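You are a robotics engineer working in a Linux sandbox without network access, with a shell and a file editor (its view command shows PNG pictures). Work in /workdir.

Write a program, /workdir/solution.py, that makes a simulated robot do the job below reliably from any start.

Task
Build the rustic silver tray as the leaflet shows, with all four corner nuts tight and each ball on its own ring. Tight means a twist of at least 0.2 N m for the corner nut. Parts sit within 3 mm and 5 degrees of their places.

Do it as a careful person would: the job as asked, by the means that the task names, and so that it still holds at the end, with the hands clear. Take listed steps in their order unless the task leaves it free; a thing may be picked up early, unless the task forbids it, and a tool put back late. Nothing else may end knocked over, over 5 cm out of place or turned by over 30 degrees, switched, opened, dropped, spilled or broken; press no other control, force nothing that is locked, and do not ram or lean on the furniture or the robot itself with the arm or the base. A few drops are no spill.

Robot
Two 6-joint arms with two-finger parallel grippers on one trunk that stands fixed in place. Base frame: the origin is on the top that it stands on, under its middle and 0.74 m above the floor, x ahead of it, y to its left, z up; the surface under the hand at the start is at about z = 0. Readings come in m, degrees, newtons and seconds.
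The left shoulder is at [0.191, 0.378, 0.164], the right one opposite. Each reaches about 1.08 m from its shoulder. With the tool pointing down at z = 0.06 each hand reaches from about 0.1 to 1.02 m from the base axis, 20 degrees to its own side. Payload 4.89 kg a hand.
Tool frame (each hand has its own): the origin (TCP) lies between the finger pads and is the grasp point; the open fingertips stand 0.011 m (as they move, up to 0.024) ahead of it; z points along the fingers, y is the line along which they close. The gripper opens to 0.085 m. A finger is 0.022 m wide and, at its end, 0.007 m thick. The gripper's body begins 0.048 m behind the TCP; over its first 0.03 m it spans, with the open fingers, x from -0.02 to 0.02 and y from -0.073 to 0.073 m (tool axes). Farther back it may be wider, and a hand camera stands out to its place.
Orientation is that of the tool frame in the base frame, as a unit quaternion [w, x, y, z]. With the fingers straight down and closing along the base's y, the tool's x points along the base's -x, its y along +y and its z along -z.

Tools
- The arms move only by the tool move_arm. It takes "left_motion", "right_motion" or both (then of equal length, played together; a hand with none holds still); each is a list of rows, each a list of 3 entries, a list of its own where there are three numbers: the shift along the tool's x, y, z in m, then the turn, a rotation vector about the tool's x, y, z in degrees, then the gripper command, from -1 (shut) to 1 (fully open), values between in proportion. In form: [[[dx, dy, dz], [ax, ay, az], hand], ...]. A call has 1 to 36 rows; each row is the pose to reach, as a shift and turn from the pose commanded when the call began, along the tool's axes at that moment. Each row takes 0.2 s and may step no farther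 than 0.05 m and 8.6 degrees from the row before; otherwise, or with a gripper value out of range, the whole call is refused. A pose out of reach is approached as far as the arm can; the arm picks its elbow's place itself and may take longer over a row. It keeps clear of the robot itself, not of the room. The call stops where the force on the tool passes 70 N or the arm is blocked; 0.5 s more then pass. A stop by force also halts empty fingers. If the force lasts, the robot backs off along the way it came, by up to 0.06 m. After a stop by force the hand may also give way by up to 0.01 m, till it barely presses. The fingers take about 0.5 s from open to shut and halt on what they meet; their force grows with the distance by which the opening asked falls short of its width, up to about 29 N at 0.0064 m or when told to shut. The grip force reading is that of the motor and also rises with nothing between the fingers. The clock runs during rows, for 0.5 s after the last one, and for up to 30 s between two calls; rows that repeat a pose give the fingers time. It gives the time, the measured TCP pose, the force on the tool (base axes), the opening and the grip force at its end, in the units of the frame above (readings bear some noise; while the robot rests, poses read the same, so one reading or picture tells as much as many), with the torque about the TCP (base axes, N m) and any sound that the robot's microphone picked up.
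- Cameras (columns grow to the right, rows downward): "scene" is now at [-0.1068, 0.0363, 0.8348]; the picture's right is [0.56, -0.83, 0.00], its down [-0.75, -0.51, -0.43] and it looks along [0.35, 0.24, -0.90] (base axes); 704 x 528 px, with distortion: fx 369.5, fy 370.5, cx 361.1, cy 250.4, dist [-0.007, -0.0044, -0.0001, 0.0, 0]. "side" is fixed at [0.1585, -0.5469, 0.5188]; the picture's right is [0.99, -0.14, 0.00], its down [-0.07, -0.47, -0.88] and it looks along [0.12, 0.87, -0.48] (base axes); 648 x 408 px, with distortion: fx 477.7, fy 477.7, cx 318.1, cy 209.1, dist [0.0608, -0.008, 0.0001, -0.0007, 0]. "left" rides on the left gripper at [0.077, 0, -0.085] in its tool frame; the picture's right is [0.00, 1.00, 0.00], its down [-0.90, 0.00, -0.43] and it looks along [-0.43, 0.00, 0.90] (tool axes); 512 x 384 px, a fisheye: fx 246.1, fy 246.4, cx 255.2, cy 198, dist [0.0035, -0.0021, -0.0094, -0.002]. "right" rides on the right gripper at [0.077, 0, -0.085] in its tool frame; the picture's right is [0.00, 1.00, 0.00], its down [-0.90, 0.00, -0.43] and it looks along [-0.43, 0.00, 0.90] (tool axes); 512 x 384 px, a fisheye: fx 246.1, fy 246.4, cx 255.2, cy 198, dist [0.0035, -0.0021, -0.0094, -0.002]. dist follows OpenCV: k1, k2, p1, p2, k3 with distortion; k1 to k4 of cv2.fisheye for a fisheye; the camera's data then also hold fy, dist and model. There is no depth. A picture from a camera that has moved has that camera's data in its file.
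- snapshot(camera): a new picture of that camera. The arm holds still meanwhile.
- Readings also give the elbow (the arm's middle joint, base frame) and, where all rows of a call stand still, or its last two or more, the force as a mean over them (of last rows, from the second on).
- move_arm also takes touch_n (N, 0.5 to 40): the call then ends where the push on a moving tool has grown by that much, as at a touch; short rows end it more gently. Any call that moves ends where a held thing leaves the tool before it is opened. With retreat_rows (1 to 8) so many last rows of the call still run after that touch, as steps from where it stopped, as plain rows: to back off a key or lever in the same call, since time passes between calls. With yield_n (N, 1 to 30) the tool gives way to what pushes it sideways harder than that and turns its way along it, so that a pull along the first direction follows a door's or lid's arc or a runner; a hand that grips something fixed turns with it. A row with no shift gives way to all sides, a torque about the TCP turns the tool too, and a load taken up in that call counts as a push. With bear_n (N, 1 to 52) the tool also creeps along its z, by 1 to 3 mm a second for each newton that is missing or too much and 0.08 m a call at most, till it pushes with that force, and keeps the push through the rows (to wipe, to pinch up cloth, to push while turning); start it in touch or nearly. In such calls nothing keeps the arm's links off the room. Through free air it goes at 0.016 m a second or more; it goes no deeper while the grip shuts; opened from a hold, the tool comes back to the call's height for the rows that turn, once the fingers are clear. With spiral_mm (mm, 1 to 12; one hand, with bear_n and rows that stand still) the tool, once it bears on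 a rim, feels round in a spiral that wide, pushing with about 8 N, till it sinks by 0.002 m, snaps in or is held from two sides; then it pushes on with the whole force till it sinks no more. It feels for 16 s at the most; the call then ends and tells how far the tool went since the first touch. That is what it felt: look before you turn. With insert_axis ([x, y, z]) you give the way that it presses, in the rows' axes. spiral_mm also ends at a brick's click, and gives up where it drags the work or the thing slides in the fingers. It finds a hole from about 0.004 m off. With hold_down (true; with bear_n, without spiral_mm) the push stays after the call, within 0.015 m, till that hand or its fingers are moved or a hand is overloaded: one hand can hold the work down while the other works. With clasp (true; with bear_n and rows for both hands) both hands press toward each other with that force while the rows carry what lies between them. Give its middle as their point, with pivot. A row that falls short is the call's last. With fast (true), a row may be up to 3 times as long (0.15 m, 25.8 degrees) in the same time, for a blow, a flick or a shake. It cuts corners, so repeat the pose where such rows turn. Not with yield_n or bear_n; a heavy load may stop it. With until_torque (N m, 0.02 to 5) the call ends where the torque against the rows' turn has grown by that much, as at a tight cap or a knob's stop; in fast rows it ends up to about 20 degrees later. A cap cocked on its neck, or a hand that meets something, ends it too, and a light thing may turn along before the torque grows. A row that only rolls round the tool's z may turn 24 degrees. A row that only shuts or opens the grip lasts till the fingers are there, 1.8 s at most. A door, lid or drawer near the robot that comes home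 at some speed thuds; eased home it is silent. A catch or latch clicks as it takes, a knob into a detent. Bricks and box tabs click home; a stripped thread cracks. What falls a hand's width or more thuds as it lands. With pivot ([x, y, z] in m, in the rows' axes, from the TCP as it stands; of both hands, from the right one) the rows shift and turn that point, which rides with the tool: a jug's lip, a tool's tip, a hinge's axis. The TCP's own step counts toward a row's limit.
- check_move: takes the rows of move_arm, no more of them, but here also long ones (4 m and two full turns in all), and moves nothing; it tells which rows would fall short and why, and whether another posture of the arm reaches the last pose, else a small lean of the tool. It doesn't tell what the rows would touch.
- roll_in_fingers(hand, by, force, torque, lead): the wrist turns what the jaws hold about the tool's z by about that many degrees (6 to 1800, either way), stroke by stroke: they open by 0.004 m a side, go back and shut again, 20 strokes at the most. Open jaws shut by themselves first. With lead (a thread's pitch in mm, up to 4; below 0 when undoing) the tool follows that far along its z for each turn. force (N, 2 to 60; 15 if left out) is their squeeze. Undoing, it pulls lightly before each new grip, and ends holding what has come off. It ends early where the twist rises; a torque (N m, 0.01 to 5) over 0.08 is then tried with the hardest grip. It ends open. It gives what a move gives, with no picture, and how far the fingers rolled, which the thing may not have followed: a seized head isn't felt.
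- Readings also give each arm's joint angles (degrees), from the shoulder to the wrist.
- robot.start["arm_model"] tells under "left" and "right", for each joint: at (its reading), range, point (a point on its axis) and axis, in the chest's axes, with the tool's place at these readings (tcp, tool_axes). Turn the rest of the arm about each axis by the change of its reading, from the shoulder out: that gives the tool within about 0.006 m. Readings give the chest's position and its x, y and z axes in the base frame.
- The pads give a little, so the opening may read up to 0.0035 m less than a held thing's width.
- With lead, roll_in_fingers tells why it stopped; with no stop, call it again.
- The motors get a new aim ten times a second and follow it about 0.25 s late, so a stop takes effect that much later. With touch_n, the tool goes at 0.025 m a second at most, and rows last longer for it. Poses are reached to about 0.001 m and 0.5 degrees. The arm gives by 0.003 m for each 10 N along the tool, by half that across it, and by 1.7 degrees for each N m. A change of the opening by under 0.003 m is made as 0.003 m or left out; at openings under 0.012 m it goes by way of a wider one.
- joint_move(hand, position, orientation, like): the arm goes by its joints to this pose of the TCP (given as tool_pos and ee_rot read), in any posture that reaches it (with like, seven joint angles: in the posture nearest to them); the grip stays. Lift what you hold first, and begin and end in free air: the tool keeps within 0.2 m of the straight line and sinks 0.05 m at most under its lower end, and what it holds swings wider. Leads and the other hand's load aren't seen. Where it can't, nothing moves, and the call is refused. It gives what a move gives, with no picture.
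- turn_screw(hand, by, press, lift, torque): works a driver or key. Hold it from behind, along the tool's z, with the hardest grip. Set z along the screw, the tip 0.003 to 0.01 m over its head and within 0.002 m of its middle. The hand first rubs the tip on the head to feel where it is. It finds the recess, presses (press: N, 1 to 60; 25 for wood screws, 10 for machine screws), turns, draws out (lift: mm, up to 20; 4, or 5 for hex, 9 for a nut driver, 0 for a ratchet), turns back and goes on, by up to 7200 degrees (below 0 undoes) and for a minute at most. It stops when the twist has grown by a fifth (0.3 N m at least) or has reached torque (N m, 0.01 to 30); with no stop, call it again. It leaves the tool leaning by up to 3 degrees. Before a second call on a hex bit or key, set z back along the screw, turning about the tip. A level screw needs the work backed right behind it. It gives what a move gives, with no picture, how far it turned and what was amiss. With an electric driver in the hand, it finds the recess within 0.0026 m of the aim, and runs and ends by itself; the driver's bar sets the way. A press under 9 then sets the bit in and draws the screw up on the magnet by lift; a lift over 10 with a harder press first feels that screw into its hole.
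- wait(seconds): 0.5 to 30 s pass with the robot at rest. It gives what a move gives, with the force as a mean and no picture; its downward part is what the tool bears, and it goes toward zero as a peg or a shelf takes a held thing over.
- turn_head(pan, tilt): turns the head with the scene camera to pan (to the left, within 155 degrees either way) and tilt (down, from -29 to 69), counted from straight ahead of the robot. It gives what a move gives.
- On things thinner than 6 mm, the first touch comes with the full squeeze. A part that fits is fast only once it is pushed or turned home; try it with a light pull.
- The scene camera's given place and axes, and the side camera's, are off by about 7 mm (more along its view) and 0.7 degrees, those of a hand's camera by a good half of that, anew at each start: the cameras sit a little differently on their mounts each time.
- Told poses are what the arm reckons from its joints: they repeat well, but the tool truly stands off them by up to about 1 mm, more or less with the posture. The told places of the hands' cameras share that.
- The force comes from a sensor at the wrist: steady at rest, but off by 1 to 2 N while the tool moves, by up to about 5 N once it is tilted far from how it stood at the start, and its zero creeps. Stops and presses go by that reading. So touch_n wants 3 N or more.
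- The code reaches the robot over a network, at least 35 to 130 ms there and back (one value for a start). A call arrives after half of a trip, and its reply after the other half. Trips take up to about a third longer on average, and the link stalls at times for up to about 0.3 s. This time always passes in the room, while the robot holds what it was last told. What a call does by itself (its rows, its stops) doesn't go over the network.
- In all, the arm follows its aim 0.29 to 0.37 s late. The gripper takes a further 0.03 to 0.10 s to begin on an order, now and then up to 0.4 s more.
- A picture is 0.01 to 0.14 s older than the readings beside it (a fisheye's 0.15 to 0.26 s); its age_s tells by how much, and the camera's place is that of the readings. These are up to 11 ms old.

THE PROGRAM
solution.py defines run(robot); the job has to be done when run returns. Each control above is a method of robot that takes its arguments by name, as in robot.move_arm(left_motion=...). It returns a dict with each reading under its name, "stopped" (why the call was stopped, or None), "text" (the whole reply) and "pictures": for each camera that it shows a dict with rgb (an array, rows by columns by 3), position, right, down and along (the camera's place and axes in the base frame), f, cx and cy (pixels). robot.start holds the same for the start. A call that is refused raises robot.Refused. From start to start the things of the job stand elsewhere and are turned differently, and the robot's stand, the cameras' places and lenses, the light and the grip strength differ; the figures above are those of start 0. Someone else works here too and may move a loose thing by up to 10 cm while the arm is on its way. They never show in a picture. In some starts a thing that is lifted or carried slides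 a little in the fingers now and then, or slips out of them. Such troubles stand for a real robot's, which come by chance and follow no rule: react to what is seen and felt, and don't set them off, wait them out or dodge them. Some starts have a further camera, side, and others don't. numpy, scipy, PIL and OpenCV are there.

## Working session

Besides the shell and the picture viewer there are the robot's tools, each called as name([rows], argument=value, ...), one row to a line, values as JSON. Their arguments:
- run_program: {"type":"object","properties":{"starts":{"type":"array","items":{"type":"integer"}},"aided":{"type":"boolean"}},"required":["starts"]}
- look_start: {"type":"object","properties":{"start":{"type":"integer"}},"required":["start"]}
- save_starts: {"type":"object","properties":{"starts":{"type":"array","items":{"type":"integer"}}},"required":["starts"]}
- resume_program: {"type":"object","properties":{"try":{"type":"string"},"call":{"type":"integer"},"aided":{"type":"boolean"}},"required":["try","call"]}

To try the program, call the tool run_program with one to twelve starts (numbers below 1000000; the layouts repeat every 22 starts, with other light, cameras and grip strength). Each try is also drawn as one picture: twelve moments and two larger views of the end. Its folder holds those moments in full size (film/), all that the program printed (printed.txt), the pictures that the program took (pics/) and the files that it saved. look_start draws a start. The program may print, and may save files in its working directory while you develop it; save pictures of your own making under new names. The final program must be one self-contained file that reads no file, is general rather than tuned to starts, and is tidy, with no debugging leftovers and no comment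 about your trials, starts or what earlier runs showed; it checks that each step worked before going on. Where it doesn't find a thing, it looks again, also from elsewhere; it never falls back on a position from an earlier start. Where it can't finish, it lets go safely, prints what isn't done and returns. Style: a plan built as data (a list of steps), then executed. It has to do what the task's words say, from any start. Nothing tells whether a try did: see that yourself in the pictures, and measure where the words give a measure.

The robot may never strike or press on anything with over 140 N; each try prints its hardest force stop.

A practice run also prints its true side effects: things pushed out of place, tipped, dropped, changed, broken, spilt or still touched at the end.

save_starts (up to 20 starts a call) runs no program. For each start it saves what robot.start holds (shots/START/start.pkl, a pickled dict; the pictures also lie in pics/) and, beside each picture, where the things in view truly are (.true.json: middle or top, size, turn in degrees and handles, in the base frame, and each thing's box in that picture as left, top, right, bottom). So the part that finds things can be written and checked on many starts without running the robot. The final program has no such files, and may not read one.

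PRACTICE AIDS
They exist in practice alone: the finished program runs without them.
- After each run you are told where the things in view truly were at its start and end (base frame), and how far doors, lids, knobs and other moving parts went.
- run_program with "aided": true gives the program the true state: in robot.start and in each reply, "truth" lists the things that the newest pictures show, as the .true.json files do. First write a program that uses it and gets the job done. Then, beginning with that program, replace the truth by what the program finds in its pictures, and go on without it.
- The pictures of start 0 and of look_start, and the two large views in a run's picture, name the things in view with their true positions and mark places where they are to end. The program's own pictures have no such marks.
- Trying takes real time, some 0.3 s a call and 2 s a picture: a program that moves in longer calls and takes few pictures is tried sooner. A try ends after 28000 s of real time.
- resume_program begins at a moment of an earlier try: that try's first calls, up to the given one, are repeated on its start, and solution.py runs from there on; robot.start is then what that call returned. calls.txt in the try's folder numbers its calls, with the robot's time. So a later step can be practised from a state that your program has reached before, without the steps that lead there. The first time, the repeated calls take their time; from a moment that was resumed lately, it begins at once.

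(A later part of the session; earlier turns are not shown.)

```bash
cd /workdir && cat src/0*.py src/1_parts.py src/2_vision.py
```

```text
"""Builds the rustic silver tray: slats, handles, cap nuts, rings and balls, in the leaflet's order.

Everything is found by fitting the parts' outlines to the pictures of the hand cameras.
Lengths are in metres, angles in degrees, and poses are 4 x 4 matrices in the base frame.
"""
import copy
import functools
import itertools
from dataclasses import dataclass, replace

import cv2
import numpy as np
from scipy import fft, ndimage
from scipy.spatial.transform import Rotation


# ---------------------------------------------------------------- poses

def shift(x=0.0, y=0.0, z=0.0):
    pose = np.eye(4)
    pose[:3, 3] = x, y, z
    return pose


def turn(x=0.0, y=0.0, z=0.0):
    """The pose turned by this rotation vector."""
    pose = np.eye(4)
    pose[:3, :3] = Rotation.from_rotvec([x, y, z], degrees=True).as_matrix()
    return pose


def twist(values):
    return shift(*values[:3]) @ turn(*values[3:])


def untwist(pose):
    return np.r_[pose[:3, 3], Rotation.from_matrix(pose[:3, :3]).as_rotvec(degrees=True)]


def apply(pose, points):
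    return np.asarray(points) @ pose[:3, :3].T + pose[:3, 3]


def unit(vectors):
    return vectors / (np.linalg.norm(vectors, axis=-1, keepdims=True) + 1e-12)


def wrap(angle):
    return (angle + 180) % 360 - 180


def yaw_of(pose):
    return np.degrees(np.arctan2(-pose[0, 1], pose[1, 1]))


def tilt_of(pose):
    return np.degrees(np.arccos(min(1.0, abs(pose[2, 2]))))


def level(pose, z=0.0):
    """The pose laid level at this height."""
    return shift(*pose[:2, 3], z) @ turn(z=yaw_of(pose))


def apart(pose, other):
    """The level distance between two poses."""
    return np.linalg.norm(pose[:2, 3] - other[:2, 3])


inverse = np.linalg.inv


# ---------------------------------------------------------------- the parts of the kit

@dataclass(frozen=True)
class Kind:
    """A sort of part. Its frame lies in the middle of its underside, x along its length."""
    name: str
    shape: str
    length: float
    width: float
    height: float
    colour: str
    upright: 'Kind' = None


FLOOR = Kind('floor', 'floor', 0.28, 0.18, 0.012, 'pale')
TRAY = Kind('tray', 'tray', 0.28, 0.18, 0.012, 'pale')
PEG = Kind('peg', 'peg', 0.026, 0.026, 0.004, 'brown')
LONG_SLAT = Kind('long slat', 'slat', 0.28, 0.022, 0.012, 'pale')
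SHORT_SLAT = Kind('short slat', 'slat', 0.18, 0.022, 0.012, 'brown')
HANDLE = Kind('handle', 'slat', 0.18, 0.022, 0.012, 'brown')
NUT = Kind('cap nut', 'nut', 0.026, 0.026, 0.024, 'silver')
RING = Kind('ring', 'ring', 0.038, 0.038, 0.015, 'black')
WHITE_BALL = Kind('white ball', 'ball', 0.046, 0.046, 0.046, 'pale')
LARGE_BALL = Kind('large silver ball', 'ball', 0.056, 0.056, 0.056, 'silver')
SMALL_BALL = Kind('small silver ball', 'ball', 0.040, 0.040, 0.040, 'silver')
GOLD_BALL = Kind('gold ball', 'ball', 0.043, 0.043, 0.043, 'gold')

# What a part is seen and gripped as once it has fallen on its side.
TOPPLED = {kind: Kind(f'{kind.name} on its side', 'toppled', *size, kind.colour, kind) for kind, size in [
    (LONG_SLAT, (0.28, 0.012, 0.022)), (SHORT_SLAT, (0.18, 0.012, 0.022)), (HANDLE, (0.18, 0.012, 0.022)),
    (RING, (0.038, 0.015, 0.038)), (NUT, (0.024, 0.026, 0.026))]}

POSTS = [(0.125, 0.075), (-0.125, 0.075), (-0.125, -0.075), (0.125, -0.075)]
PEGS = [(-0.082, 0.012), (-0.027, -0.021), (0.027, 0.021), (0.082, -0.012)]
POST_TOP, POST_SHOULDER, POST_RADIUS = 0.071, 0.06, 0.004
HOLE_INSET, HOLE_RADIUS, RING_BORE = 0.015, 0.0048, 0.0144
BAR_HALF, BAR_HEIGHT, BAR_RADIUS = 0.04, 0.039, 0.005
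NUT_PROFILE = [(0.013, 0.0), (0.013, 0.014), (0.0088, 0.0215), (0.0055, 0.024)]
MAT_TOP = 0.008

# Bounds on log brightness, log red/green and log green/blue, each relative to the bench's wood.
COLOURS = {
    'pale': ([-0.25, -0.26, -0.45], [1.0, -0.05, -0.10]),
    'silver': ([-0.35, -0.30, -0.50], [1.0, -0.04, -0.10]),
    'brown': ([-1.3, 0.02, -0.22], [-0.1, 0.30, 0.12]),
    'black': ([-2.5, -0.35, -0.50], [-0.2, -0.03, -0.10]),
    'gold': ([-0.6, -0.12, 0.20], [0.8, 0.25, 1.5]),
    'bench': ([-0.7, -0.06, -0.12], [0.5, 0.06, 0.12]),
}
# The mix of red, green and blue in which a colour exceeds what usually lies round it.
EXCESS = {'pale': (-0.5, 0, 1), 'silver': (-0.5, 0, 1), 'brown': (1, 0, -1.5), 'gold': (1, 0, -1.5), 'black': (-1, -1, -1)}


@dataclass(eq=False)
class Thing:
    """A part at a pose. Its marks are things fixed to it, posed in its frame, by which it is seen."""
    kind: Kind
    pose: np.ndarray
    score: float = 0.0
    marks: tuple = ()

    def moved(self, change):
        return replace(self, pose=change @ self.pose)


def circle(radius, z, centre=(0.0, 0.0), count=32):
    """Points and tangents of a level circle, clockwise from above."""
    angles = np.linspace(0, 2 * np.pi, count, endpoint=False)
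    outward = np.c_[np.cos(angles), np.sin(angles), np.zeros(count)]
    return outward * radius + [*centre, z], np.cross(outward, [0, 0, 1.0])


def box(low, high):
    return np.array(list(itertools.product(*zip(low, high))), float)


BAR_CORNERS = box([-BAR_HALF - BAR_RADIUS, -BAR_RADIUS, HANDLE.height],
                  [BAR_HALF + BAR_RADIUS, BAR_RADIUS, BAR_HEIGHT + BAR_RADIUS])


def lathe(profile):
    return np.vstack([circle(radius, z, count=48)[0] for radius, z in profile])


def holes(kind):
    return [(side * (kind.length / 2 - HOLE_INSET), 0.0) for side in (1, -1)]


def stance(kind):
    """The pose of the part itself in the frame of a kind, which differs once it has toppled."""
    if kind.upright is None:
        return np.eye(4)
    fall = turn(y=90) if kind.upright is NUT else turn(x=90)
    return shift(z=kind.height / 2) @ fall @ shift(z=-kind.upright.height / 2)


def has_bar(kind):
    return HANDLE in (kind, kind.upright)


def is_round(kind):
    return kind.length == kind.width


def bar_axis(kind):
    return apply(stance(kind), np.linspace([-0.028, 0, BAR_HEIGHT], [0.028, 0, BAR_HEIGHT], 10))


def corners(kind):
    """Points whose convex hull is the body of a part, without a handle's bar or the floor's posts."""
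    radius = kind.width / 2
    if kind.upright:
        return apply(stance(kind), corners(kind.upright))
    if kind.shape == 'ball':
        angles = np.linspace(0, np.pi, 9)
        return lathe(zip(radius * np.sin(angles), radius * (1 - np.cos(angles))))
    if kind.shape == 'nut':
        return lathe(NUT_PROFILE)
    if kind.shape in ('ring', 'peg'):
        return lathe([(radius, 0), (radius, kind.height)])
    return box([-kind.length / 2, -radius, 0], [kind.length / 2, radius, kind.height])


def silhouette(points, eye, count):
    """Evenly spread points and tangents on the outline of a convex body, as seen from the eye."""
    along = unit(points.mean(axis=0) - eye)
    across = unit(np.cross(along, np.eye(3)[np.argmin(abs(along))]))
    rays = points - eye
    flat = np.c_[rays @ across, rays @ np.cross(along, across)] / np.maximum(rays @ along, 1e-3)[:, None]
    loop = points[cv2.convexHull(flat.astype(np.float32), returnPoints=False).ravel()]
    sides = np.roll(loop, -1, axis=0) - loop
    ends = np.cumsum(np.linalg.norm(sides, axis=1))
    places = (np.arange(count) + 0.5) * ends[-1] / count
    index = np.searchsorted(ends, places)
    tangents = unit(sides[index])
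    return loop[index] + sides[index] - tangents * (ends[index] - places)[:, None], tangents


def join(curves):
    return tuple(np.vstack(column) for column in zip(*curves))


def edge(curve, colour, keep=slice(None)):
    """A curve, or a piece of it, with the colour that is expected on its inner side."""
    points, tangents = curve[0][keep], curve[1][keep]
    return points, tangents, np.tile(EXCESS[colour], (len(points), 1))


def walls_shown(curve, eye):
    """For each point of a level rim: how wide the wall under it looks, per height of wall."""
    return (np.cross([0, 0, 1.0], curve[1]) * (eye - curve[0])).sum(axis=1) / eye[2]


def outline(kind, eye):
    """The edges that a part shows to an eye in its own frame, in groups."""
    radius, top = kind.width / 2, kind.height
    if kind.shape == 'tray':
        return []
    if kind.shape == 'ball':
        sight = eye - [0, 0, radius]
        share = radius / max(np.linalg.norm(sight), 1.1 * radius)
        facing = Rotation.align_vectors([sight], [[0, 0, 1]])[0]
        points, tangents = circle(radius * np.sqrt(1 - share ** 2), radius * share, count=48)
        return [edge((facing.apply(points) + [0, 0, radius], facing.apply(tangents)), kind.colour)]
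    rim = silhouette(corners(kind), eye, max(40, round(kind.length * 500)))
    if kind.shape == 'nut':
        return [join([edge(rim, kind.colour), edge(circle(*NUT_PROFILE[2]), kind.colour)])]
    if kind.shape == 'ring':
        outer, foot = circle(radius, top), circle(RING_BORE, 0.0)
        wall = walls_shown(outer, eye)
        lower = rim[0][:, 2] < top - 1e-6
        return [join([edge(circle(RING_BORE, top), 'black'), edge(outer, 'pale', wall > 0.12),
                      edge(outer, 'black', wall < 0.12), edge(rim, 'black', lower), edge(foot, 'pale', wall < -0.2)])]
    if kind.shape == 'floor':
        return [edge(rim, kind.colour, rim[0][:, 2] > top - 1e-6)]
    if kind.shape == 'slat':
        face = silhouette(corners(kind)[1::2], eye, len(rim[0]))
        walled = walls_shown(face, eye) > 0.15
        groups = [join([edge(face, kind.colour, ~walled), edge(face, 'pale', walled)]),
                  join(edge(circle(HOLE_RADIUS, top, hole, 24), 'black') for hole in holes(kind))]
    elif kind.length > 0.1:
        ends = abs(rim[1][:, 0]) < 0.7
        groups = [edge(rim, kind.colour, ~ends), edge(rim, kind.colour, ends)]
    else:
        groups = [edge(rim, kind.colour)]
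    if has_bar(kind):
        axis = bar_axis(kind)
        aside = unit(np.cross(eye - axis[0], [1.0, 0, 0])) * BAR_RADIUS
        groups.append(join(edge((axis + side * aside, np.tile([side, 0.0, 0], (10, 1))), 'silver') for side in (1, -1)))
    return groups


def edges_of(thing, eye):
    """The outline of a thing together with that of its marks, in its own frame."""
    return outline(thing.kind, eye) + [
        (apply(mark.pose, points), tangents @ mark.pose[:3, :3].T, excess)
        for mark in thing.marks for points, tangents, excess in outline(mark.kind, apply(inverse(mark.pose), eye))]


def patches(kind):
    """Groups of points at which a part shows a colour, each with that colour."""
    top = kind.height
    if kind.shape in ('floor', 'tray'):
        return [(circle(0.052, top)[0], kind.colour)]
    if kind.length > 0.1:
        half = np.linspace([0.05 if kind is HANDLE else 0.0, 0, top], [kind.length / 2 - 0.024, 0, top], 12)
        return [(half, kind.colour), (half * [-1, 1, 1], kind.colour)] + [(bar_axis(kind), 'silver')] * has_bar(kind)
    if kind.shape == 'ring':
        return [(circle((kind.width / 2 + RING_BORE) / 2, top)[0], kind.colour)]
    z = 0.5 * top if kind.shape == 'ball' else 0.9 * top
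    return [(lathe([(share * kind.width, z) for share in (0.08, 0.16, 0.24)]), kind.colour)]


# ---------------------------------------------------------------- the gripper's shape

def finger_reach(gap):
    """How far the fingertips stand ahead of the TCP at this opening."""
    return np.sqrt(0.05715 ** 2 - (gap / 2 - 0.005) ** 2) - 0.0321


def gripper_boxes(gap):
    """Boxes in the tool frame that cover the pads, the fingers, the knuckles and the palm."""
    tip, inner = finger_reach(gap), gap / 2
    halves = [([-0.011, inner, tip - 0.014], [0.011, inner + 0.007, tip]),
              ([-0.011, inner, tip - 0.04], [0.011, inner + 0.0125, tip - 0.014]),
              ([-0.016, inner, -0.048], [0.016, inner + 0.031, tip - 0.04]),
              ([-0.02, 0.0, -0.09], [0.02, 0.052 + inner / 2, -0.048])]
    return [box(low, high) * [1, side, 1] for low, high in halves for side in (1, -1)]


# ---------------------------------------------------------------- seeing

def sample(image, pixels):
    """The image's values at these (column, row) places."""
    places = pixels.reshape(len(pixels), -1, 2).astype(np.float32)
    values = cv2.remap(image, places, None, cv2.INTER_LINEAR)
    return values.reshape(pixels.shape[:-1] + image.shape[2:])


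def colour_size(change):
    """The size of changes in red, green and blue; hue counts for more than brightness."""
    light = change.mean(axis=-1, keepdims=True)
    return np.linalg.norm(light + 2.5 * (change - light), axis=-1) / np.sqrt(3)


def is_colour(tones, colour):
    low, high = COLOURS[colour]
    return ((tones > low) & (tones < high)).all(axis=-1)


class View:
    """One picture of a hand camera. The mount is that camera's correction, shared by its views."""

    def __init__(self, picture, tool, gap, mount):
        self.lens, self.tool, self.mount = picture, tool, mount
        axes = np.array([picture['right'], picture['down'], picture['along']], float).T
        self.told = shift(*picture['position'])
        self.told[:3, :3] = Rotation.from_matrix(axes).as_matrix()
        rgb = picture['rgb'].astype(np.float32) + 4
        rows, columns = np.indices(rgb.shape[:2])
        lit = np.hypot(columns - picture['cx'], rows - picture['cy']) < 1.05 * picture['f']
        self.clear = cv2.erode(lit.astype(np.uint8), np.ones((5, 5), np.uint8), borderValue=0)
        for points in gripper_boxes(gap):
            self.hide(apply(tool, points))
        logs = np.log(cv2.GaussianBlur(rgb, (0, 0), 0.8))
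        seen = logs[self.clear > 0]
        warmth = seen[:, 0] - seen[:, 2]
        wooden = (warmth > np.percentile(warmth, 92) - 0.15) & (seen[:, 1] > np.percentile(seen[:, 1], 35))
        wood = np.median(seen[wooden] if wooden.any() else seen, axis=0)
        self.image = rgb / np.exp(wood)
        red, green, blue = np.moveaxis(logs - wood, 2, 0)
        self.tones = np.dstack([(red + green + blue) / 3, red - green, green - blue])

    def camera(self):
        return self.told @ twist(self.mount)

    def project(self, points, camera=None):
        x, y, z = np.moveaxis(apply(inverse(self.camera() if camera is None else camera), points), -1, 0)
        aside = np.hypot(x, y) + 1e-12
        angle = np.minimum(np.arctan2(aside, z), 1.4)
        scale = angle * np.polyval([*self.lens['dist'][::-1], 1], angle ** 2) / aside
        return np.stack([self.lens['f'] * x * scale + self.lens['cx'], self.lens['fy'] * y * scale + self.lens['cy']], -1)

    def hide(self, points):
        """Marks the convex body with these corners as standing in the way."""
        rim = self.project(silhouette(points, self.camera()[:3, 3], 120)[0])
        polygon = [np.round(rim).astype(np.int32)]
        cv2.fillPoly(self.clear, polygon, 0)
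        cv2.polylines(self.clear, polygon, True, 0, 7)

    def without(self, things):
        """This view, with the places of these things left out."""
        view = copy.copy(self)
        view.clear = self.clear.copy()
        for thing in things:
            view.hide(apply(thing.pose, corners(thing.kind)))
            if has_bar(thing.kind):
                view.hide(apply(thing.pose @ stance(thing.kind), BAR_CORNERS))
        return view

    def shows(self, pixels):
        return sample(self.clear, pixels) > 0

    def edges(self, pose, curve, window):
        """Looks across each point of a posed curve for the likeliest edge within so many pixels."""
        points, tangents, excess = curve
        pixels = self.project(apply(pose, points))
        along = unit(self.project(apply(pose, points + tangents * 1e-4)) - pixels)
        inward = along[:, ::-1] * [-1, 1]
        steps = np.arange(-window - 1, window + 1.01, 0.25)
        line = pixels[:, None] + steps[:, None] * inward[:, None]
        before, middle, after = (sample(self.image, line + k * along[:, None]) for k in (-1, 0, 1))
        profile, steps = (before + middle + after) / 3, steps[4:-4]
        change = profile[:, 8:] - profile[:, :-8]
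        slope, drift = colour_size(change), colour_size((after - before)[:, 4:-4])
        belief = np.where((change * excess[:, None]).sum(axis=2) > 0, 1.0, 0.3) * slope ** 2 / (slope ** 2 + 3 * drift ** 2 + 1e-9)
        best = (np.arange(len(points)), np.argmax(slope * belief * np.exp(-0.5 * (steps / window) ** 2), axis=1))
        crest = np.maximum(slope - 0.6 * slope[best][:, None], 0) * (abs(steps - steps[best[1], None]) < 1.3)
        offsets = crest @ steps / (crest.sum(axis=1) + 1e-9)
        contrast = slope[best] / (profile[:, 4:-4].mean(axis=2)[best] + 0.1)
        strength = np.clip((contrast - 0.03) / 0.09, 0, 1) * belief[best]
        return pixels + offsets[:, None] * inward, inward, offsets, strength, self.shows(pixels)

    def outline(self, thing):
        """The thing's groups of edges, in its own frame, as they face this camera."""
        return edges_of(thing, apply(inverse(thing.pose), self.camera()[:3, 3]))

    def match(self, thing):
        """How well the thing's edges are found where they are in view, from 0 to 1."""
        groups, shares = self.outline(thing), []
        for curve in groups:
            if len(curve[0]):
                _, _, offsets, strength, shown = self.edges(thing.pose, curve, 2)
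                if shown.mean() > 0.3:
                    shares.append(np.mean((strength * np.exp(-(offsets / 1.8) ** 2))[shown]))
        if len(shares) < min(2, len(groups)):
            return 0.0
        return np.mean(shares) if thing.kind is TRAY else (np.mean(shares) + min(shares)) / 2

    def tones_at(self, points):
        pixels = self.project(points)
        return sample(self.tones, pixels)[self.shows(pixels)]

    def has_colours(self, thing):
        for points, colour in patches(thing.kind):
            tones = self.tones_at(apply(thing.pose, points))
            if len(tones) < 3 or not is_colour(np.median(tones, axis=0), colour):
                return False
        return True

    def rate(self, thing):
        """How surely the picture shows the whole thing at its pose, from 0 to 1."""
        shown = self.shows(self.project(apply(thing.pose, join(self.outline(thing))[0]))).mean()
        return self.has_colours(thing) * self.match(thing) * min(1.0, shown / 0.75)

    def stands_out(self, thing):
        """Whether a thing's surroundings are other than pale, as those of a print on the leaflet are."""
        around = self.tones_at(apply(thing.pose, circle(thing.kind.length / 2 + 0.008, thing.kind.height / 2)[0]))
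        return len(around) > 8 and is_colour(around, 'pale').mean() < 0.3


def fit(thing, views, spread, windows=(6, 4, 2, 2), mount_spread=(0,) * 6):
    """Returns the thing moved till its outline lies on the edges in the views.

    The spread tells how far its pose may be off, along and about its own axes.
    With a mount_spread, the mount of the one camera that took the views is corrected as well.
    """
    start, first_mount = thing.pose, views[0].mount.copy()
    scale = np.r_[spread, mount_spread]
    values, free = np.zeros(12), np.flatnonzero(scale)
    for window in windows:
        found = []
        for view in views:
            curve = join(view.outline(thing))
            pixels, normals, _, strength, shown = view.edges(thing.pose, curve, window)
            found.append((curve[0], pixels, normals, strength * shown))

        def misses(trial):
            pose, remount = start @ twist(trial[:6] * scale[:6]), (trial - values)[6:] * scale[6:]
            seen = [view.project(apply(pose, edges[0]), view.told @ twist(view.mount + remount))
                    for view, edges in zip(views, found)]
            return np.concatenate([((place - edges[1]) * edges[2]).sum(axis=1) for place, edges in zip(seen, found)])

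        miss = misses(values)
        slopes = np.stack([(misses(values + 1e-3 * np.eye(12)[k]) - miss) / 1e-3 for k in free], axis=1)
        trust, step = np.concatenate([edges[3] for edges in found]), np.zeros(len(free))
        for width in window * np.array([1.0, 0.5, 0.3, 0.2, 0.2]):
            weights = trust / (1 + ((miss + slopes @ step) / width) ** 2) / (0.6 * window) ** 2
            step = -np.linalg.solve(slopes.T * weights @ slopes + np.eye(len(free)),
                                    slopes.T @ (weights * miss) + values[free])
        values[free] += step
        views[0].mount[:] = first_mount + values[6:] * scale[6:]
        thing = replace(thing, pose=start @ twist(values[:6] * scale[:6]))
    return replace(thing, score=np.mean([view.match(thing) for view in views]))


def best_fit(thing, changes, views, *settings):
    """The best of the fits that begin at these changes of the thing's pose; the first is favoured."""
    fits = [fit(replace(thing, pose=thing.pose @ change), views, *settings) for change in changes]
    return max(fits, key=lambda found: found.score + 0.03 * (found is fits[0]))


def lying_spread(kind):
    """How far a first guess at a lying part's pose may be off."""
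    if kind.shape in ('floor', 'tray'):
        return [0.01, 0.01, 0.001, 0, 0, 4]
    if is_round(kind):
        return [0.01, 0.01, 0.003, 0, 0, 0]
    return [0.01, 0.01, 0.003, 0, 2, 4] if kind.length > 0.1 else [0.01, 0.01, 0.003, 0, 0, 10]


def distinct_yaws(kind):
    """The turns about the upright under which a part has to be looked for."""
    if is_round(kind):
        return np.zeros(1)
    widest = 180 if kind.upright in (NUT, HANDLE) else 90
    return np.arange(-widest, widest, 2 if kind.length > 0.1 else 10)


def guesses(view, thing, radius):
    """Level poses within the radius of the thing's, where edges run as its own do seen from above."""
    kind = thing.kind
    cell = 0.002 if kind.length > 0.1 else 0.001
    size = fft.next_fast_len(int((2 * radius + kind.length + 0.02) / cell))
    points, tangents, _ = join(edges_of(thing, np.array([0, 0, 9.0])))
    across = (np.arange(size) - size // 2) * cell
    x, y, z = thing.pose[:3, 3]
    ground = np.stack(np.broadcast_arrays(across[:, None] + x, across + y, z + np.median(points[:, 2])), axis=-1)
    pixels = view.project(ground)
    top = cv2.GaussianBlur(sample(view.tones, pixels) * np.float32([1, 2.5, 2.5]), (0, 0), 0.001 / cell)
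    slopes = [cv2.Sobel(top, cv2.CV_32F, *order) * (0.001 / 8 / cell) for order in ((0, 1), (1, 0))]
    field = ((slopes[0] + 1j * slopes[1]) ** 2).sum(axis=2).astype(np.complex64)
    field *= view.shows(pixels) / (abs(field) + 0.015 ** 2)
    blur = np.exp(-2 * (np.pi * 0.001 * fft.fftfreq(size, cell)) ** 2).astype(np.float32)
    spectrum = fft.fft2(field) * blur[:, None] * blur
    best, yaws = np.zeros((size, size), np.float32), np.zeros((size, size))
    for yaw in yaw_of(thing.pose) + distinct_yaws(kind):
        cells = np.round(apply(turn(z=yaw), points)[:, :2] / cell).astype(int) % size
        runs = apply(turn(z=yaw), tangents)
        stencil = np.zeros((size, size), np.complex64)
        np.add.at(stencil, tuple(cells.T), -(runs[:, 0] + 1j * runs[:, 1]) ** 2 / len(points))
        match = fft.ifft2(spectrum * fft.fft2(stencil).conj()).real
        yaws[match > best] = yaw
        best = np.maximum(best, match)
    best *= np.hypot(across[:, None], across) < radius
    peaks = np.argwhere((best > 0.15) & (best == cv2.dilate(best, np.ones((9, 9), np.uint8))))
    peaks = sorted(map(tuple, peaks), key=lambda peak: -best[peak])[:40]
    return [shift(*ground[peak][:2], z) @ turn(z=yaws[peak]) for peak in peaks]


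def overlap(thing, other):
    """Whether two things claim the same spot."""
    for first, second in ((thing, other), (other, thing)):
        x, y, z = apply(inverse(first.pose), second.pose[:3, 3])
        along = abs(first.pose[:3, 0] @ second.pose[:3, 0]) > 0.97 or min(first.kind.length, second.kind.length) < 0.1
        if along and abs(x) < first.kind.length / 2 and abs(y) < max(0.011, first.kind.width / 2) and abs(z) < 0.02:
            return True
    return False


def distinct(things):
    """The things, best first, less those that only explain a better one's spot."""
    kept = []
    for thing in sorted(things, key=lambda thing: -thing.score - 0.3 * has_bar(thing.kind)):
        if not any(overlap(thing, other) for other in kept):
            kept.append(thing)
    return kept


def sure(thing):
    return thing.score > {NUT: 0.36, RING: 0.5, TRAY: 0.45}.get(thing.kind.upright or thing.kind, 0.55)


def detect(view, thing, radius):
    """All that the view shows of the thing's kind within the radius of its pose."""
    found = []
    for pose in guesses(view, thing, radius):
        guess = replace(thing, pose=pose)
        if view.has_colours(guess):
            guess = fit(guess, [view], lying_spread(thing.kind))
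            found.append(replace(guess, score=view.rate(guess)))
    return distinct(filter(sure, found))


def measure(thing, views):
    """The thing fitted to views from two sides, in all the ways in which it can lie askew."""
    kind = thing.kind
    if kind.length < 0.1:
        return fit(thing, views, [0.005, 0.005, 0.005, 0, 0, 0 if is_round(kind) else 10])
    middle = shift(z=kind.height / 2)
    rolls = [middle @ turn(x=roll) @ inverse(middle) for roll in (0, -22, 22)]
    return best_fit(thing, rolls, views, [0.005, 0.005, 0.005, 10, 6, 3])


def detect_anywhere(views, kind, middle, radius):
    """All that two views show of a kind near a spot, on the bench or propped up by other things."""
    long, found = kind.length > 0.1, []
    for view, z in itertools.product(views, (MAT_TOP, 0.03, 0.055)):
        likely = [Thing(kind, pose) for pose in guesses(view, Thing(kind, shift(*middle, z)), radius)]
        for guess in [thing for thing in likely if view.has_colours(thing)][:6]:
            spread = [0.01, 0.01, 0.015, 0, 8 * long, 0 if is_round(kind) else 5]
            pitches = [turn(y=pitch) for pitch in ((0, -12, 12) if long else (0,))]
            guess = best_fit(guess, pitches, views, spread, (12, 8, 4, 2))
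            if long:
                moves = [replace(guess, pose=guess.pose @ shift(x)) for x in np.arange(-0.03, 0.031, 0.002)]
                guess = max(moves, key=view.match)
            if not any(overlap(guess, other) and other.score > guess.score for other in found):
                guess = measure(guess, views)
                found.append(replace(guess, score=np.mean([view.rate(guess) for view in views])))
    return distinct(filter(sure, found))cat: 'src/0*.py': No such file or directory
```

```bash
cd /workdir && cat src/3_arm.py src/4_grips.py
```

```text
# ---------------------------------------------------------------- the arms

SIDES = {'left': 1, 'right': -1}
DOWN = turn(y=180)
SHOULDER_HEIGHT, UPPER_ARM, FOREARM, ARM_LENGTH = 0.164, 0.425, 0.392, 0.8165
WRIST_ASIDE, WRIST_AHEAD, HAND_LENGTH = 0.134, 0.1, 0.242
SHOULDER_SWEEP = 0.19
CAMERA_PLACE = [0.077, 0.0, -0.085]
FULL_GAP = 0.085
STILL_ROWS = 3


class Trouble(Exception):
    """A step did not go as planned; the message says how."""


class Arm:
    """One arm with its gripper and camera. The readings are shared between the two arms."""

    def __init__(self, robot, hand, readings):
        self.robot, self.hand, self.readings = robot, hand, readings
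        self.side = SIDES[hand]
        self.base = np.array(robot.start['arm_model'][hand]['point'][0][:2])
        self.mount = np.zeros(6)
        self.opening = FULL_GAP
        self.held = None
        self.aim = None
        self.mishaps = []

    @property
    def tool(self):
        w, x, y, z = self.readings[self.hand + '_ee_rot']
        pose = shift(*self.readings[self.hand + '_tool_pos'])
        pose[:3, :3] = Rotation.from_quat([x, y, z, w]).as_matrix()
        return pose

    @property
    def gap(self):
        return self.readings[self.hand + '_finger_gap']

    @property
    def torque(self):
        """The torque about the upright with which the hand is turning something clockwise."""
        return self.readings[self.hand + '_moment'][2]

    def load(self):
        """The held part, in the base frame."""
        return self.held.moved(self.tool)

    def heading(self, point):
        """The direction of the arm's plane when the wrist stands over this point."""
        x, y = point[:2] - self.base
        return np.degrees(np.arctan2(y, x) + self.side * np.arcsin(min(1.0, WRIST_ASIDE / np.hypot(x, y))))

    def posture(self, tool):
        """For a tool pose: the heading, how far out and up from the shoulder the forearm ends, and the wrist's roll."""
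        wrist = tool[:3, 3] - HAND_LENGTH * tool[:3, 2]
        heading = self.heading(wrist)
        ahead, aside = turn(z=heading)[:3, :2].T
        link = unit(np.cross(tool[:3, 2], aside))
        end = wrist - WRIST_AHEAD * link - [*self.base, SHOULDER_HEIGHT]
        roll = np.degrees(np.arctan2(-link @ tool[:3, 1], -link @ tool[:3, 0]))
        return heading, end @ ahead, end[2], roll

    def leeway(self, tool):
        """How far a pose is from the limits of reach and roll, the own shoulder, the mast and the other arm."""
        heading, out, up, roll = self.posture(tool)
        span = np.hypot(out, up)
        rise = np.arctan2(up, out) + np.arccos(np.clip((UPPER_ARM ** 2 + span ** 2 - FOREARM ** 2) / (2 * UPPER_ARM * span), -1, 1))
        elbow = self.base + turn(z=heading)[:2, :2] @ [UPPER_ARM * np.cos(rise), -self.side * WRIST_ASIDE]
        flange, tip, camera = apply(tool, [[0, 0, -0.2], [0, 0, 0], CAMERA_PLACE])[:, :2]
        nearest = np.interp(tool[2, 3], [0.035, 0.085], [0.247, 0.226]) + 0.0005 * tilt_of(tool)
        other_base = self.base * [1, -1]
        return min(ARM_LENGTH - span,
                   up + SHOULDER_HEIGHT - 0.14,
                   (171 - abs(roll)) / 1000,
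                   np.linalg.norm(flange - self.base) - nearest,
                   np.linalg.norm(elbow) - 0.072,
                   min(np.linalg.norm(tip), np.linalg.norm(flange)) - 0.1,
                   min(np.linalg.norm(tip - other_base), np.linalg.norm(flange - other_base)) - 0.145,
                   np.linalg.norm(camera - other_base) - 0.1)

    def room(self, tool, points):
        """How far points that the tool carries stay from the mast and the shoulders, seen from above."""
        shoulder = self.base + turn(z=self.posture(tool)[0])[:2, :2] @ [0, -self.side * WRIST_ASIDE]
        columns = [(self.base, 0.11), (shoulder, 0.12), (self.base * [1, -1], SHOULDER_SWEEP + 0.02), (np.zeros(2), 0.09)]
        return min(np.linalg.norm(points[:, :2] - middle, axis=1).min() - radius for middle, radius in columns)

    def raised(self, tool, height):
        """The pose moved straight up or down to the height, or as high as the arm reaches."""
        _, out, up, _ = self.posture(tool)
        room = np.sqrt(max((ARM_LENGTH - 0.002) ** 2 - out ** 2, 0.0)) - up
        return shift(z=min(height - tool[2, 3], room)) @ tool

    def play(self, path, openings=None, **options):
        """Moves through these poses, one row each. Returns why it stopped, or None."""
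        start, self.aim = self.tool, path[-1]
        openings = [self.opening] * len(path) if openings is None else openings
        for first in range(0, len(path), 36):
            steps = [untwist(inverse(start) @ pose) for pose in path[first:first + 36]]
            rows = [[step[:3].tolist(), step[3:].tolist(), 2 * opening / FULL_GAP - 1]
                    for step, opening in zip(steps, openings[first:])]
            try:
                self.readings.update(self.robot.move_arm(**{self.hand + '_motion': rows}, **options))
            except self.robot.Refused as refusal:
                raise Trouble(f'a move of the {self.hand} arm was refused: {refusal}') from refusal
            start, self.opening = path[first + len(rows) - 1], openings[first + len(rows) - 1]
            if self.readings['stopped']:
                break
        return self.readings['stopped']

    def follow(self, path):
        """Moves through free air and comes to rest."""
        stopped = self.play(path + [path[-1]] * STILL_ROWS)
        miss = untwist(inverse(self.tool) @ path[-1])
        if stopped or np.linalg.norm(miss[:3]) > 0.02 or np.linalg.norm(miss[3:]) > 4:
            raise Trouble(f'the {self.hand} arm did not get to {path[-1][:3, 3].round(3)}: {stopped or "it fell short"}')

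    def go(self, goal):
        self.follow(line(self.tool, goal))

    def swing(self, goal, height):
        """The way from above the tool to above a goal: round the arm's base, and no farther ahead than its ends."""
        ends = [self.raised(pose, max(height, pose[2, 3])) for pose in (self.tool, goal)]
        ahead = max(ends[0][0, 3], ends[1][0, 3], self.base[0] + 0.33) - self.base[0]

        def polar(pose):
            x, y = pose[:2, 3] - self.base
            lean = untwist(inverse(turn(z=yaw_of(pose)) @ DOWN) @ pose)[3:]
            roll = self.posture(pose)[3]
            return np.r_[np.arctan2(y, x), np.hypot(x, y), max(height, pose[2, 3]),
                         roll + wrap(yaw_of(pose) - self.heading(pose[:3, 3]) - roll), lean]

        first, last = polar(ends[0]), polar(ends[1])

        def between(share):
            bearing, radius, z, roll, *lean = first + (last - first) * share
            wide = min(0.33, min(first[1], last[1]) + 0.2 * abs(last[0] - first[0]) + 0.001 * abs(last[3] - first[3]))
            radius += max(0.0, wide - radius) * min(1.0, 4 * share, 4 - 4 * share)
            radius = min(radius, ahead / max(np.cos(bearing), 1e-3))
            point = self.base + radius * np.array([np.cos(bearing), np.sin(bearing)])
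            return self.raised(shift(*point, z) @ turn(z=roll + self.heading(point)) @ DOWN @ turn(*lean), z)

        return [between(share) for share in np.linspace(0, 1, 121)]

    def travel(self, goal, height=0.2):
        """Rises, swings over to the goal, and comes down."""
        swing = self.swing(goal, height)
        self.follow(thin(line(self.tool, swing[0], 0.01) + swing + line(swing[-1], goal, 0.01), self.tool))

    def settle(self, goal, within, points=((0, 0, 0),)):
        """Brings these points of the tool closely to where the goal has them, coming in from a little above."""
        for _ in range(4):
            if np.linalg.norm((apply(self.tool, points) - apply(goal, points)) * [1, 1, 0.3], axis=1).max() < within:
                break
            detour = shift(z=0.006) @ goal
            self.follow(line(self.tool, detour) + [detour, goal])

    def lower(self, goal, touch=4.0):
        """Moves slowly to the pose, but stops at a touch. Returns whether it touched."""
        return bool(self.play(line(self.tool, goal, 0.004) + [goal], touch_n=touch))

    def feel_round(self):
        """Presses lightly downward while the hand goes round in shrinking circles."""
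        path = [shift(*turn(z=60 * k)[:2, 0] * radius) @ self.tool for k, radius in enumerate(np.linspace(0.0025, 0, 24))]
        self.play(path, bear_n=4, insert_axis=(-self.tool[2, :3]).tolist())

    def set_opening(self, opening):
        self.play([self.tool] * 3, [opening] * 3)

    def park(self):
        """Turns the arm to the back, so that its shoulder leaves the bench to the other arm."""
        point = self.base + 0.48 * turn(z=150 * self.side)[:2, 0]
        goal = shift(*point, 0.3) @ turn(z=self.heading(point)) @ DOWN
        if apart(self.tool, goal) > 0.03:
            self.travel(goal, 0.3)

    def look(self):
        picture = self.robot.snapshot(camera=self.hand)['pictures'][self.hand]
        return View(picture, self.tool, self.gap, self.mount)


def line(start, goal, stride=0.04):
    """The poses of a straight move, in steps that one row may take."""
    change = untwist(inverse(start) @ goal)
    count = int(max(np.linalg.norm(change[:3]) / stride, np.linalg.norm(change[3:]) / 8)) + 1
    return [start @ twist(change * k / count) for k in range(1, count + 1)]


def thin(path, start):
    """The fewest of a path's closely spaced poses that rows can follow."""
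    kept = [start]
    for pose, following in zip(path, path[1:]):
        step = untwist(inverse(kept[-1]) @ following)
        if np.linalg.norm(step[:3]) > 0.045 or np.linalg.norm(step[3:]) > 8:
            kept += line(kept[-1], pose, 0.046)
    return kept[1:] + line(kept[-1], path[-1], 0.046)


# ---------------------------------------------------------------- choosing a grip

def blocks(thing):
    """Rounded boxes (pose, half sizes, rounding) that cover a thing."""
    kind = thing.kind
    if kind.upright:
        return blocks(Thing(kind.upright, thing.pose @ stance(kind)))
    middle = thing.pose @ shift(z=kind.height / 2)
    if is_round(kind):
        return [(middle, [0, 0, 0], kind.width / 2)]
    found = [(middle, [kind.length / 2, kind.width / 2, kind.height / 2], 0.0)]
    if kind is HANDLE:
        found.append((thing.pose @ shift(z=BAR_HEIGHT - 0.012), [BAR_HALF, 0, 0.012], BAR_RADIUS))
    if kind.shape in ('floor', 'tray'):
        found = [(thing.pose @ shift(*post), [0, 0, POST_TOP - POST_RADIUS], POST_RADIUS) for post in POSTS]
    return found


class Obstacles:
    def __init__(self, things, extra=()):
        poses, halves, roundings = zip(*[block for thing in things for block in blocks(thing)], *extra)
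        self.frames, self.halves, self.roundings = inverse(poses), np.array(halves), np.array(roundings)

    def distance(self, points):
        """The least distance of the points from the obstacles; below zero one is inside."""
        local = points @ self.frames[:, :3, :3].transpose(0, 2, 1) + self.frames[:, None, :3, 3]
        beyond = abs(local) - self.halves[:, None]
        distances = np.linalg.norm(np.maximum(beyond, 0), axis=2) + np.minimum(beyond.max(axis=2), 0)
        return (distances - self.roundings[:, None]).min()


@functools.lru_cache
def hand_points(gap):
    """Points all over the gripper, its camera and the wrist, in the tool frame."""
    solids = gripper_boxes(gap) + [box([0.06, -0.02, -0.11], [0.095, 0.02, -0.07]),
                                   box([-0.035, -0.035, -0.28], [0.035, 0.035, -0.12])]
    return np.vstack([np.vstack([solid, (solid[:4] + solid[4:]) / 2, (solid[::2] + solid[1::2]) / 2]) for solid in solids])


def grips(kind):
    """Ways to hold a part: (cost, the tool's pose in the part's frame)."""
    offsets = {0.28: [0.045, 0.03, 0.06, 0.0], 0.18: [0.0, -0.015, 0.015]}.get(kind.length, [0.0])
    if kind.shape == 'ball' or kind.upright is NUT:
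        middle, lowest = kind.height / 2, kind.height / 2 - (0.008 if kind.upright else 0.012)
    elif kind.upright:
        middle, lowest = kind.height - 0.007, kind.height - 0.013
    else:
        middle, lowest = 0.007, 0.003 if kind is NUT else 0.001
    facings = (0, 180) if kind.upright in (NUT, HANDLE) else (0,)
    for offset, facing, lean in itertools.product(offsets, facings, (0, 12, -12, 24, -24, 34)):
        depth = (middle - lowest - 0.011 * abs(np.sin(np.radians(lean)))) / np.cos(np.radians(lean))
        grip = shift(offset, 0, middle) @ turn(z=facing) @ turn(x=180) @ turn(y=lean) @ shift(z=depth - finger_reach(kind.width))
        yield 0.08 * abs(lean) + 15 * abs(offset - offsets[0]), grip


def spins(kind):
    """The turns about its upright axis under which a part looks the same."""
    step = 15 if is_round(kind) else 360 if kind.upright in (NUT, HANDLE) else 180
    return [turn(z=angle) for angle in range(0, 360, step)]


def landings(kind, spot):
    """The poses in which a part can be let go to end upright at a spot; a toppled one falls the last bit by itself."""
    if kind.upright is None:
        return [spot @ spin for spin in spins(kind)]
    tip = {NUT: turn(y=-55), HANDLE: turn(x=-62)}.get(kind.upright, turn(x=-45)) @ shift(z=-kind.height / 2)
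    tip = shift(z=-apply(tip, corners(kind))[:, 2].min()) @ tip
    return [spot @ spin @ tip for spin in spins(kind.upright)]


def off_the_bench(tool, gap, top):
    """The tool's pose, lifted if need be so that the fingers clear a top of this height."""
    return shift(z=max(0.0, top + 0.001 - apply(tool, hand_points(gap))[:, 2].min())) @ tool


def strain(arm, tool, gap, obstacles):
    """The cost of coming straight down to a pose with the fingers this wide; infinite if it can't be done."""
    leeway = min(arm.leeway(tool), arm.leeway(shift(z=max(0.03, 0.115 - tool[2, 3])) @ tool))
    room = obstacles.distance(apply(tool, hand_points(gap))) if leeway > 0 else -1.0
    if room < -0.002:
        return np.inf
    mishaps = sum(apart(tool, other) < 0.09 and abs(wrap(yaw_of(tool) - yaw_of(other))) < 45 for other in arm.mishaps)
    return 400 * max(0.0, 0.007 - room) + 10 * max(0.0, 0.03 - room) + 100 * max(0.0, 0.012 - leeway) + 1.5 * mishaps


def opening_to_take(kind):
    return kind.width + 0.014


def opening_to_leave(kind):
    return kind.width + 0.008


def holding_frame(thing):
    """The frame in which a lying part is gripped. The jaws follow half of a slat's roll and undo the rest."""
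    roll = np.degrees(np.arcsin(thing.pose[2, 1]))
    middle = shift(z=thing.kind.height / 2)
    return thing.pose @ middle @ turn(x=-roll / 2) @ inverse(middle)


@dataclass
class Route:
    """How one arm takes a thing, under which spin and by which grip, and the pose in which it leaves it."""
    cost: float
    arm: Arm
    thing: Thing
    spin: np.ndarray
    grip: np.ndarray
    goal: np.ndarray

    def taking(self):
        """The tool's pose at the pick."""
        return off_the_bench(holding_frame(self.thing) @ self.spin @ self.grip, opening_to_take(self.thing.kind), 0.0)


def best_route(arms, thing, goals, at_pick, at_goal, drawback):
    """The cheapest way for one arm to bring a thing to one of the goals, or None."""
    kind, frame, routes = thing.kind, holding_frame(thing), []
    for arm, (cost, grip) in itertools.product(arms, grips(kind)):
        if routes and cost > min(route.cost for route in routes):
            continue
        picks = [strain(arm, frame @ spin @ grip, opening_to_take(kind), at_pick) + 0.002 * abs(yaw_of(frame @ spin @ grip))
                 for spin in spins(kind)]
        if min(picks) < np.inf:
            places = [strain(arm, goal @ grip, opening_to_leave(kind), at_goal) + drawback(arm, goal @ grip) for goal in goals]
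            cost += min(picks) + min(places) + 2 * apart(goals[0], shift(*arm.base))
            routes.append(Route(cost, arm, thing, spins(kind)[np.argmin(picks)], grip, goals[np.argmin(places)]))
    return min((route for route in routes if route.cost < np.inf), key=lambda route: route.cost, default=None)
```

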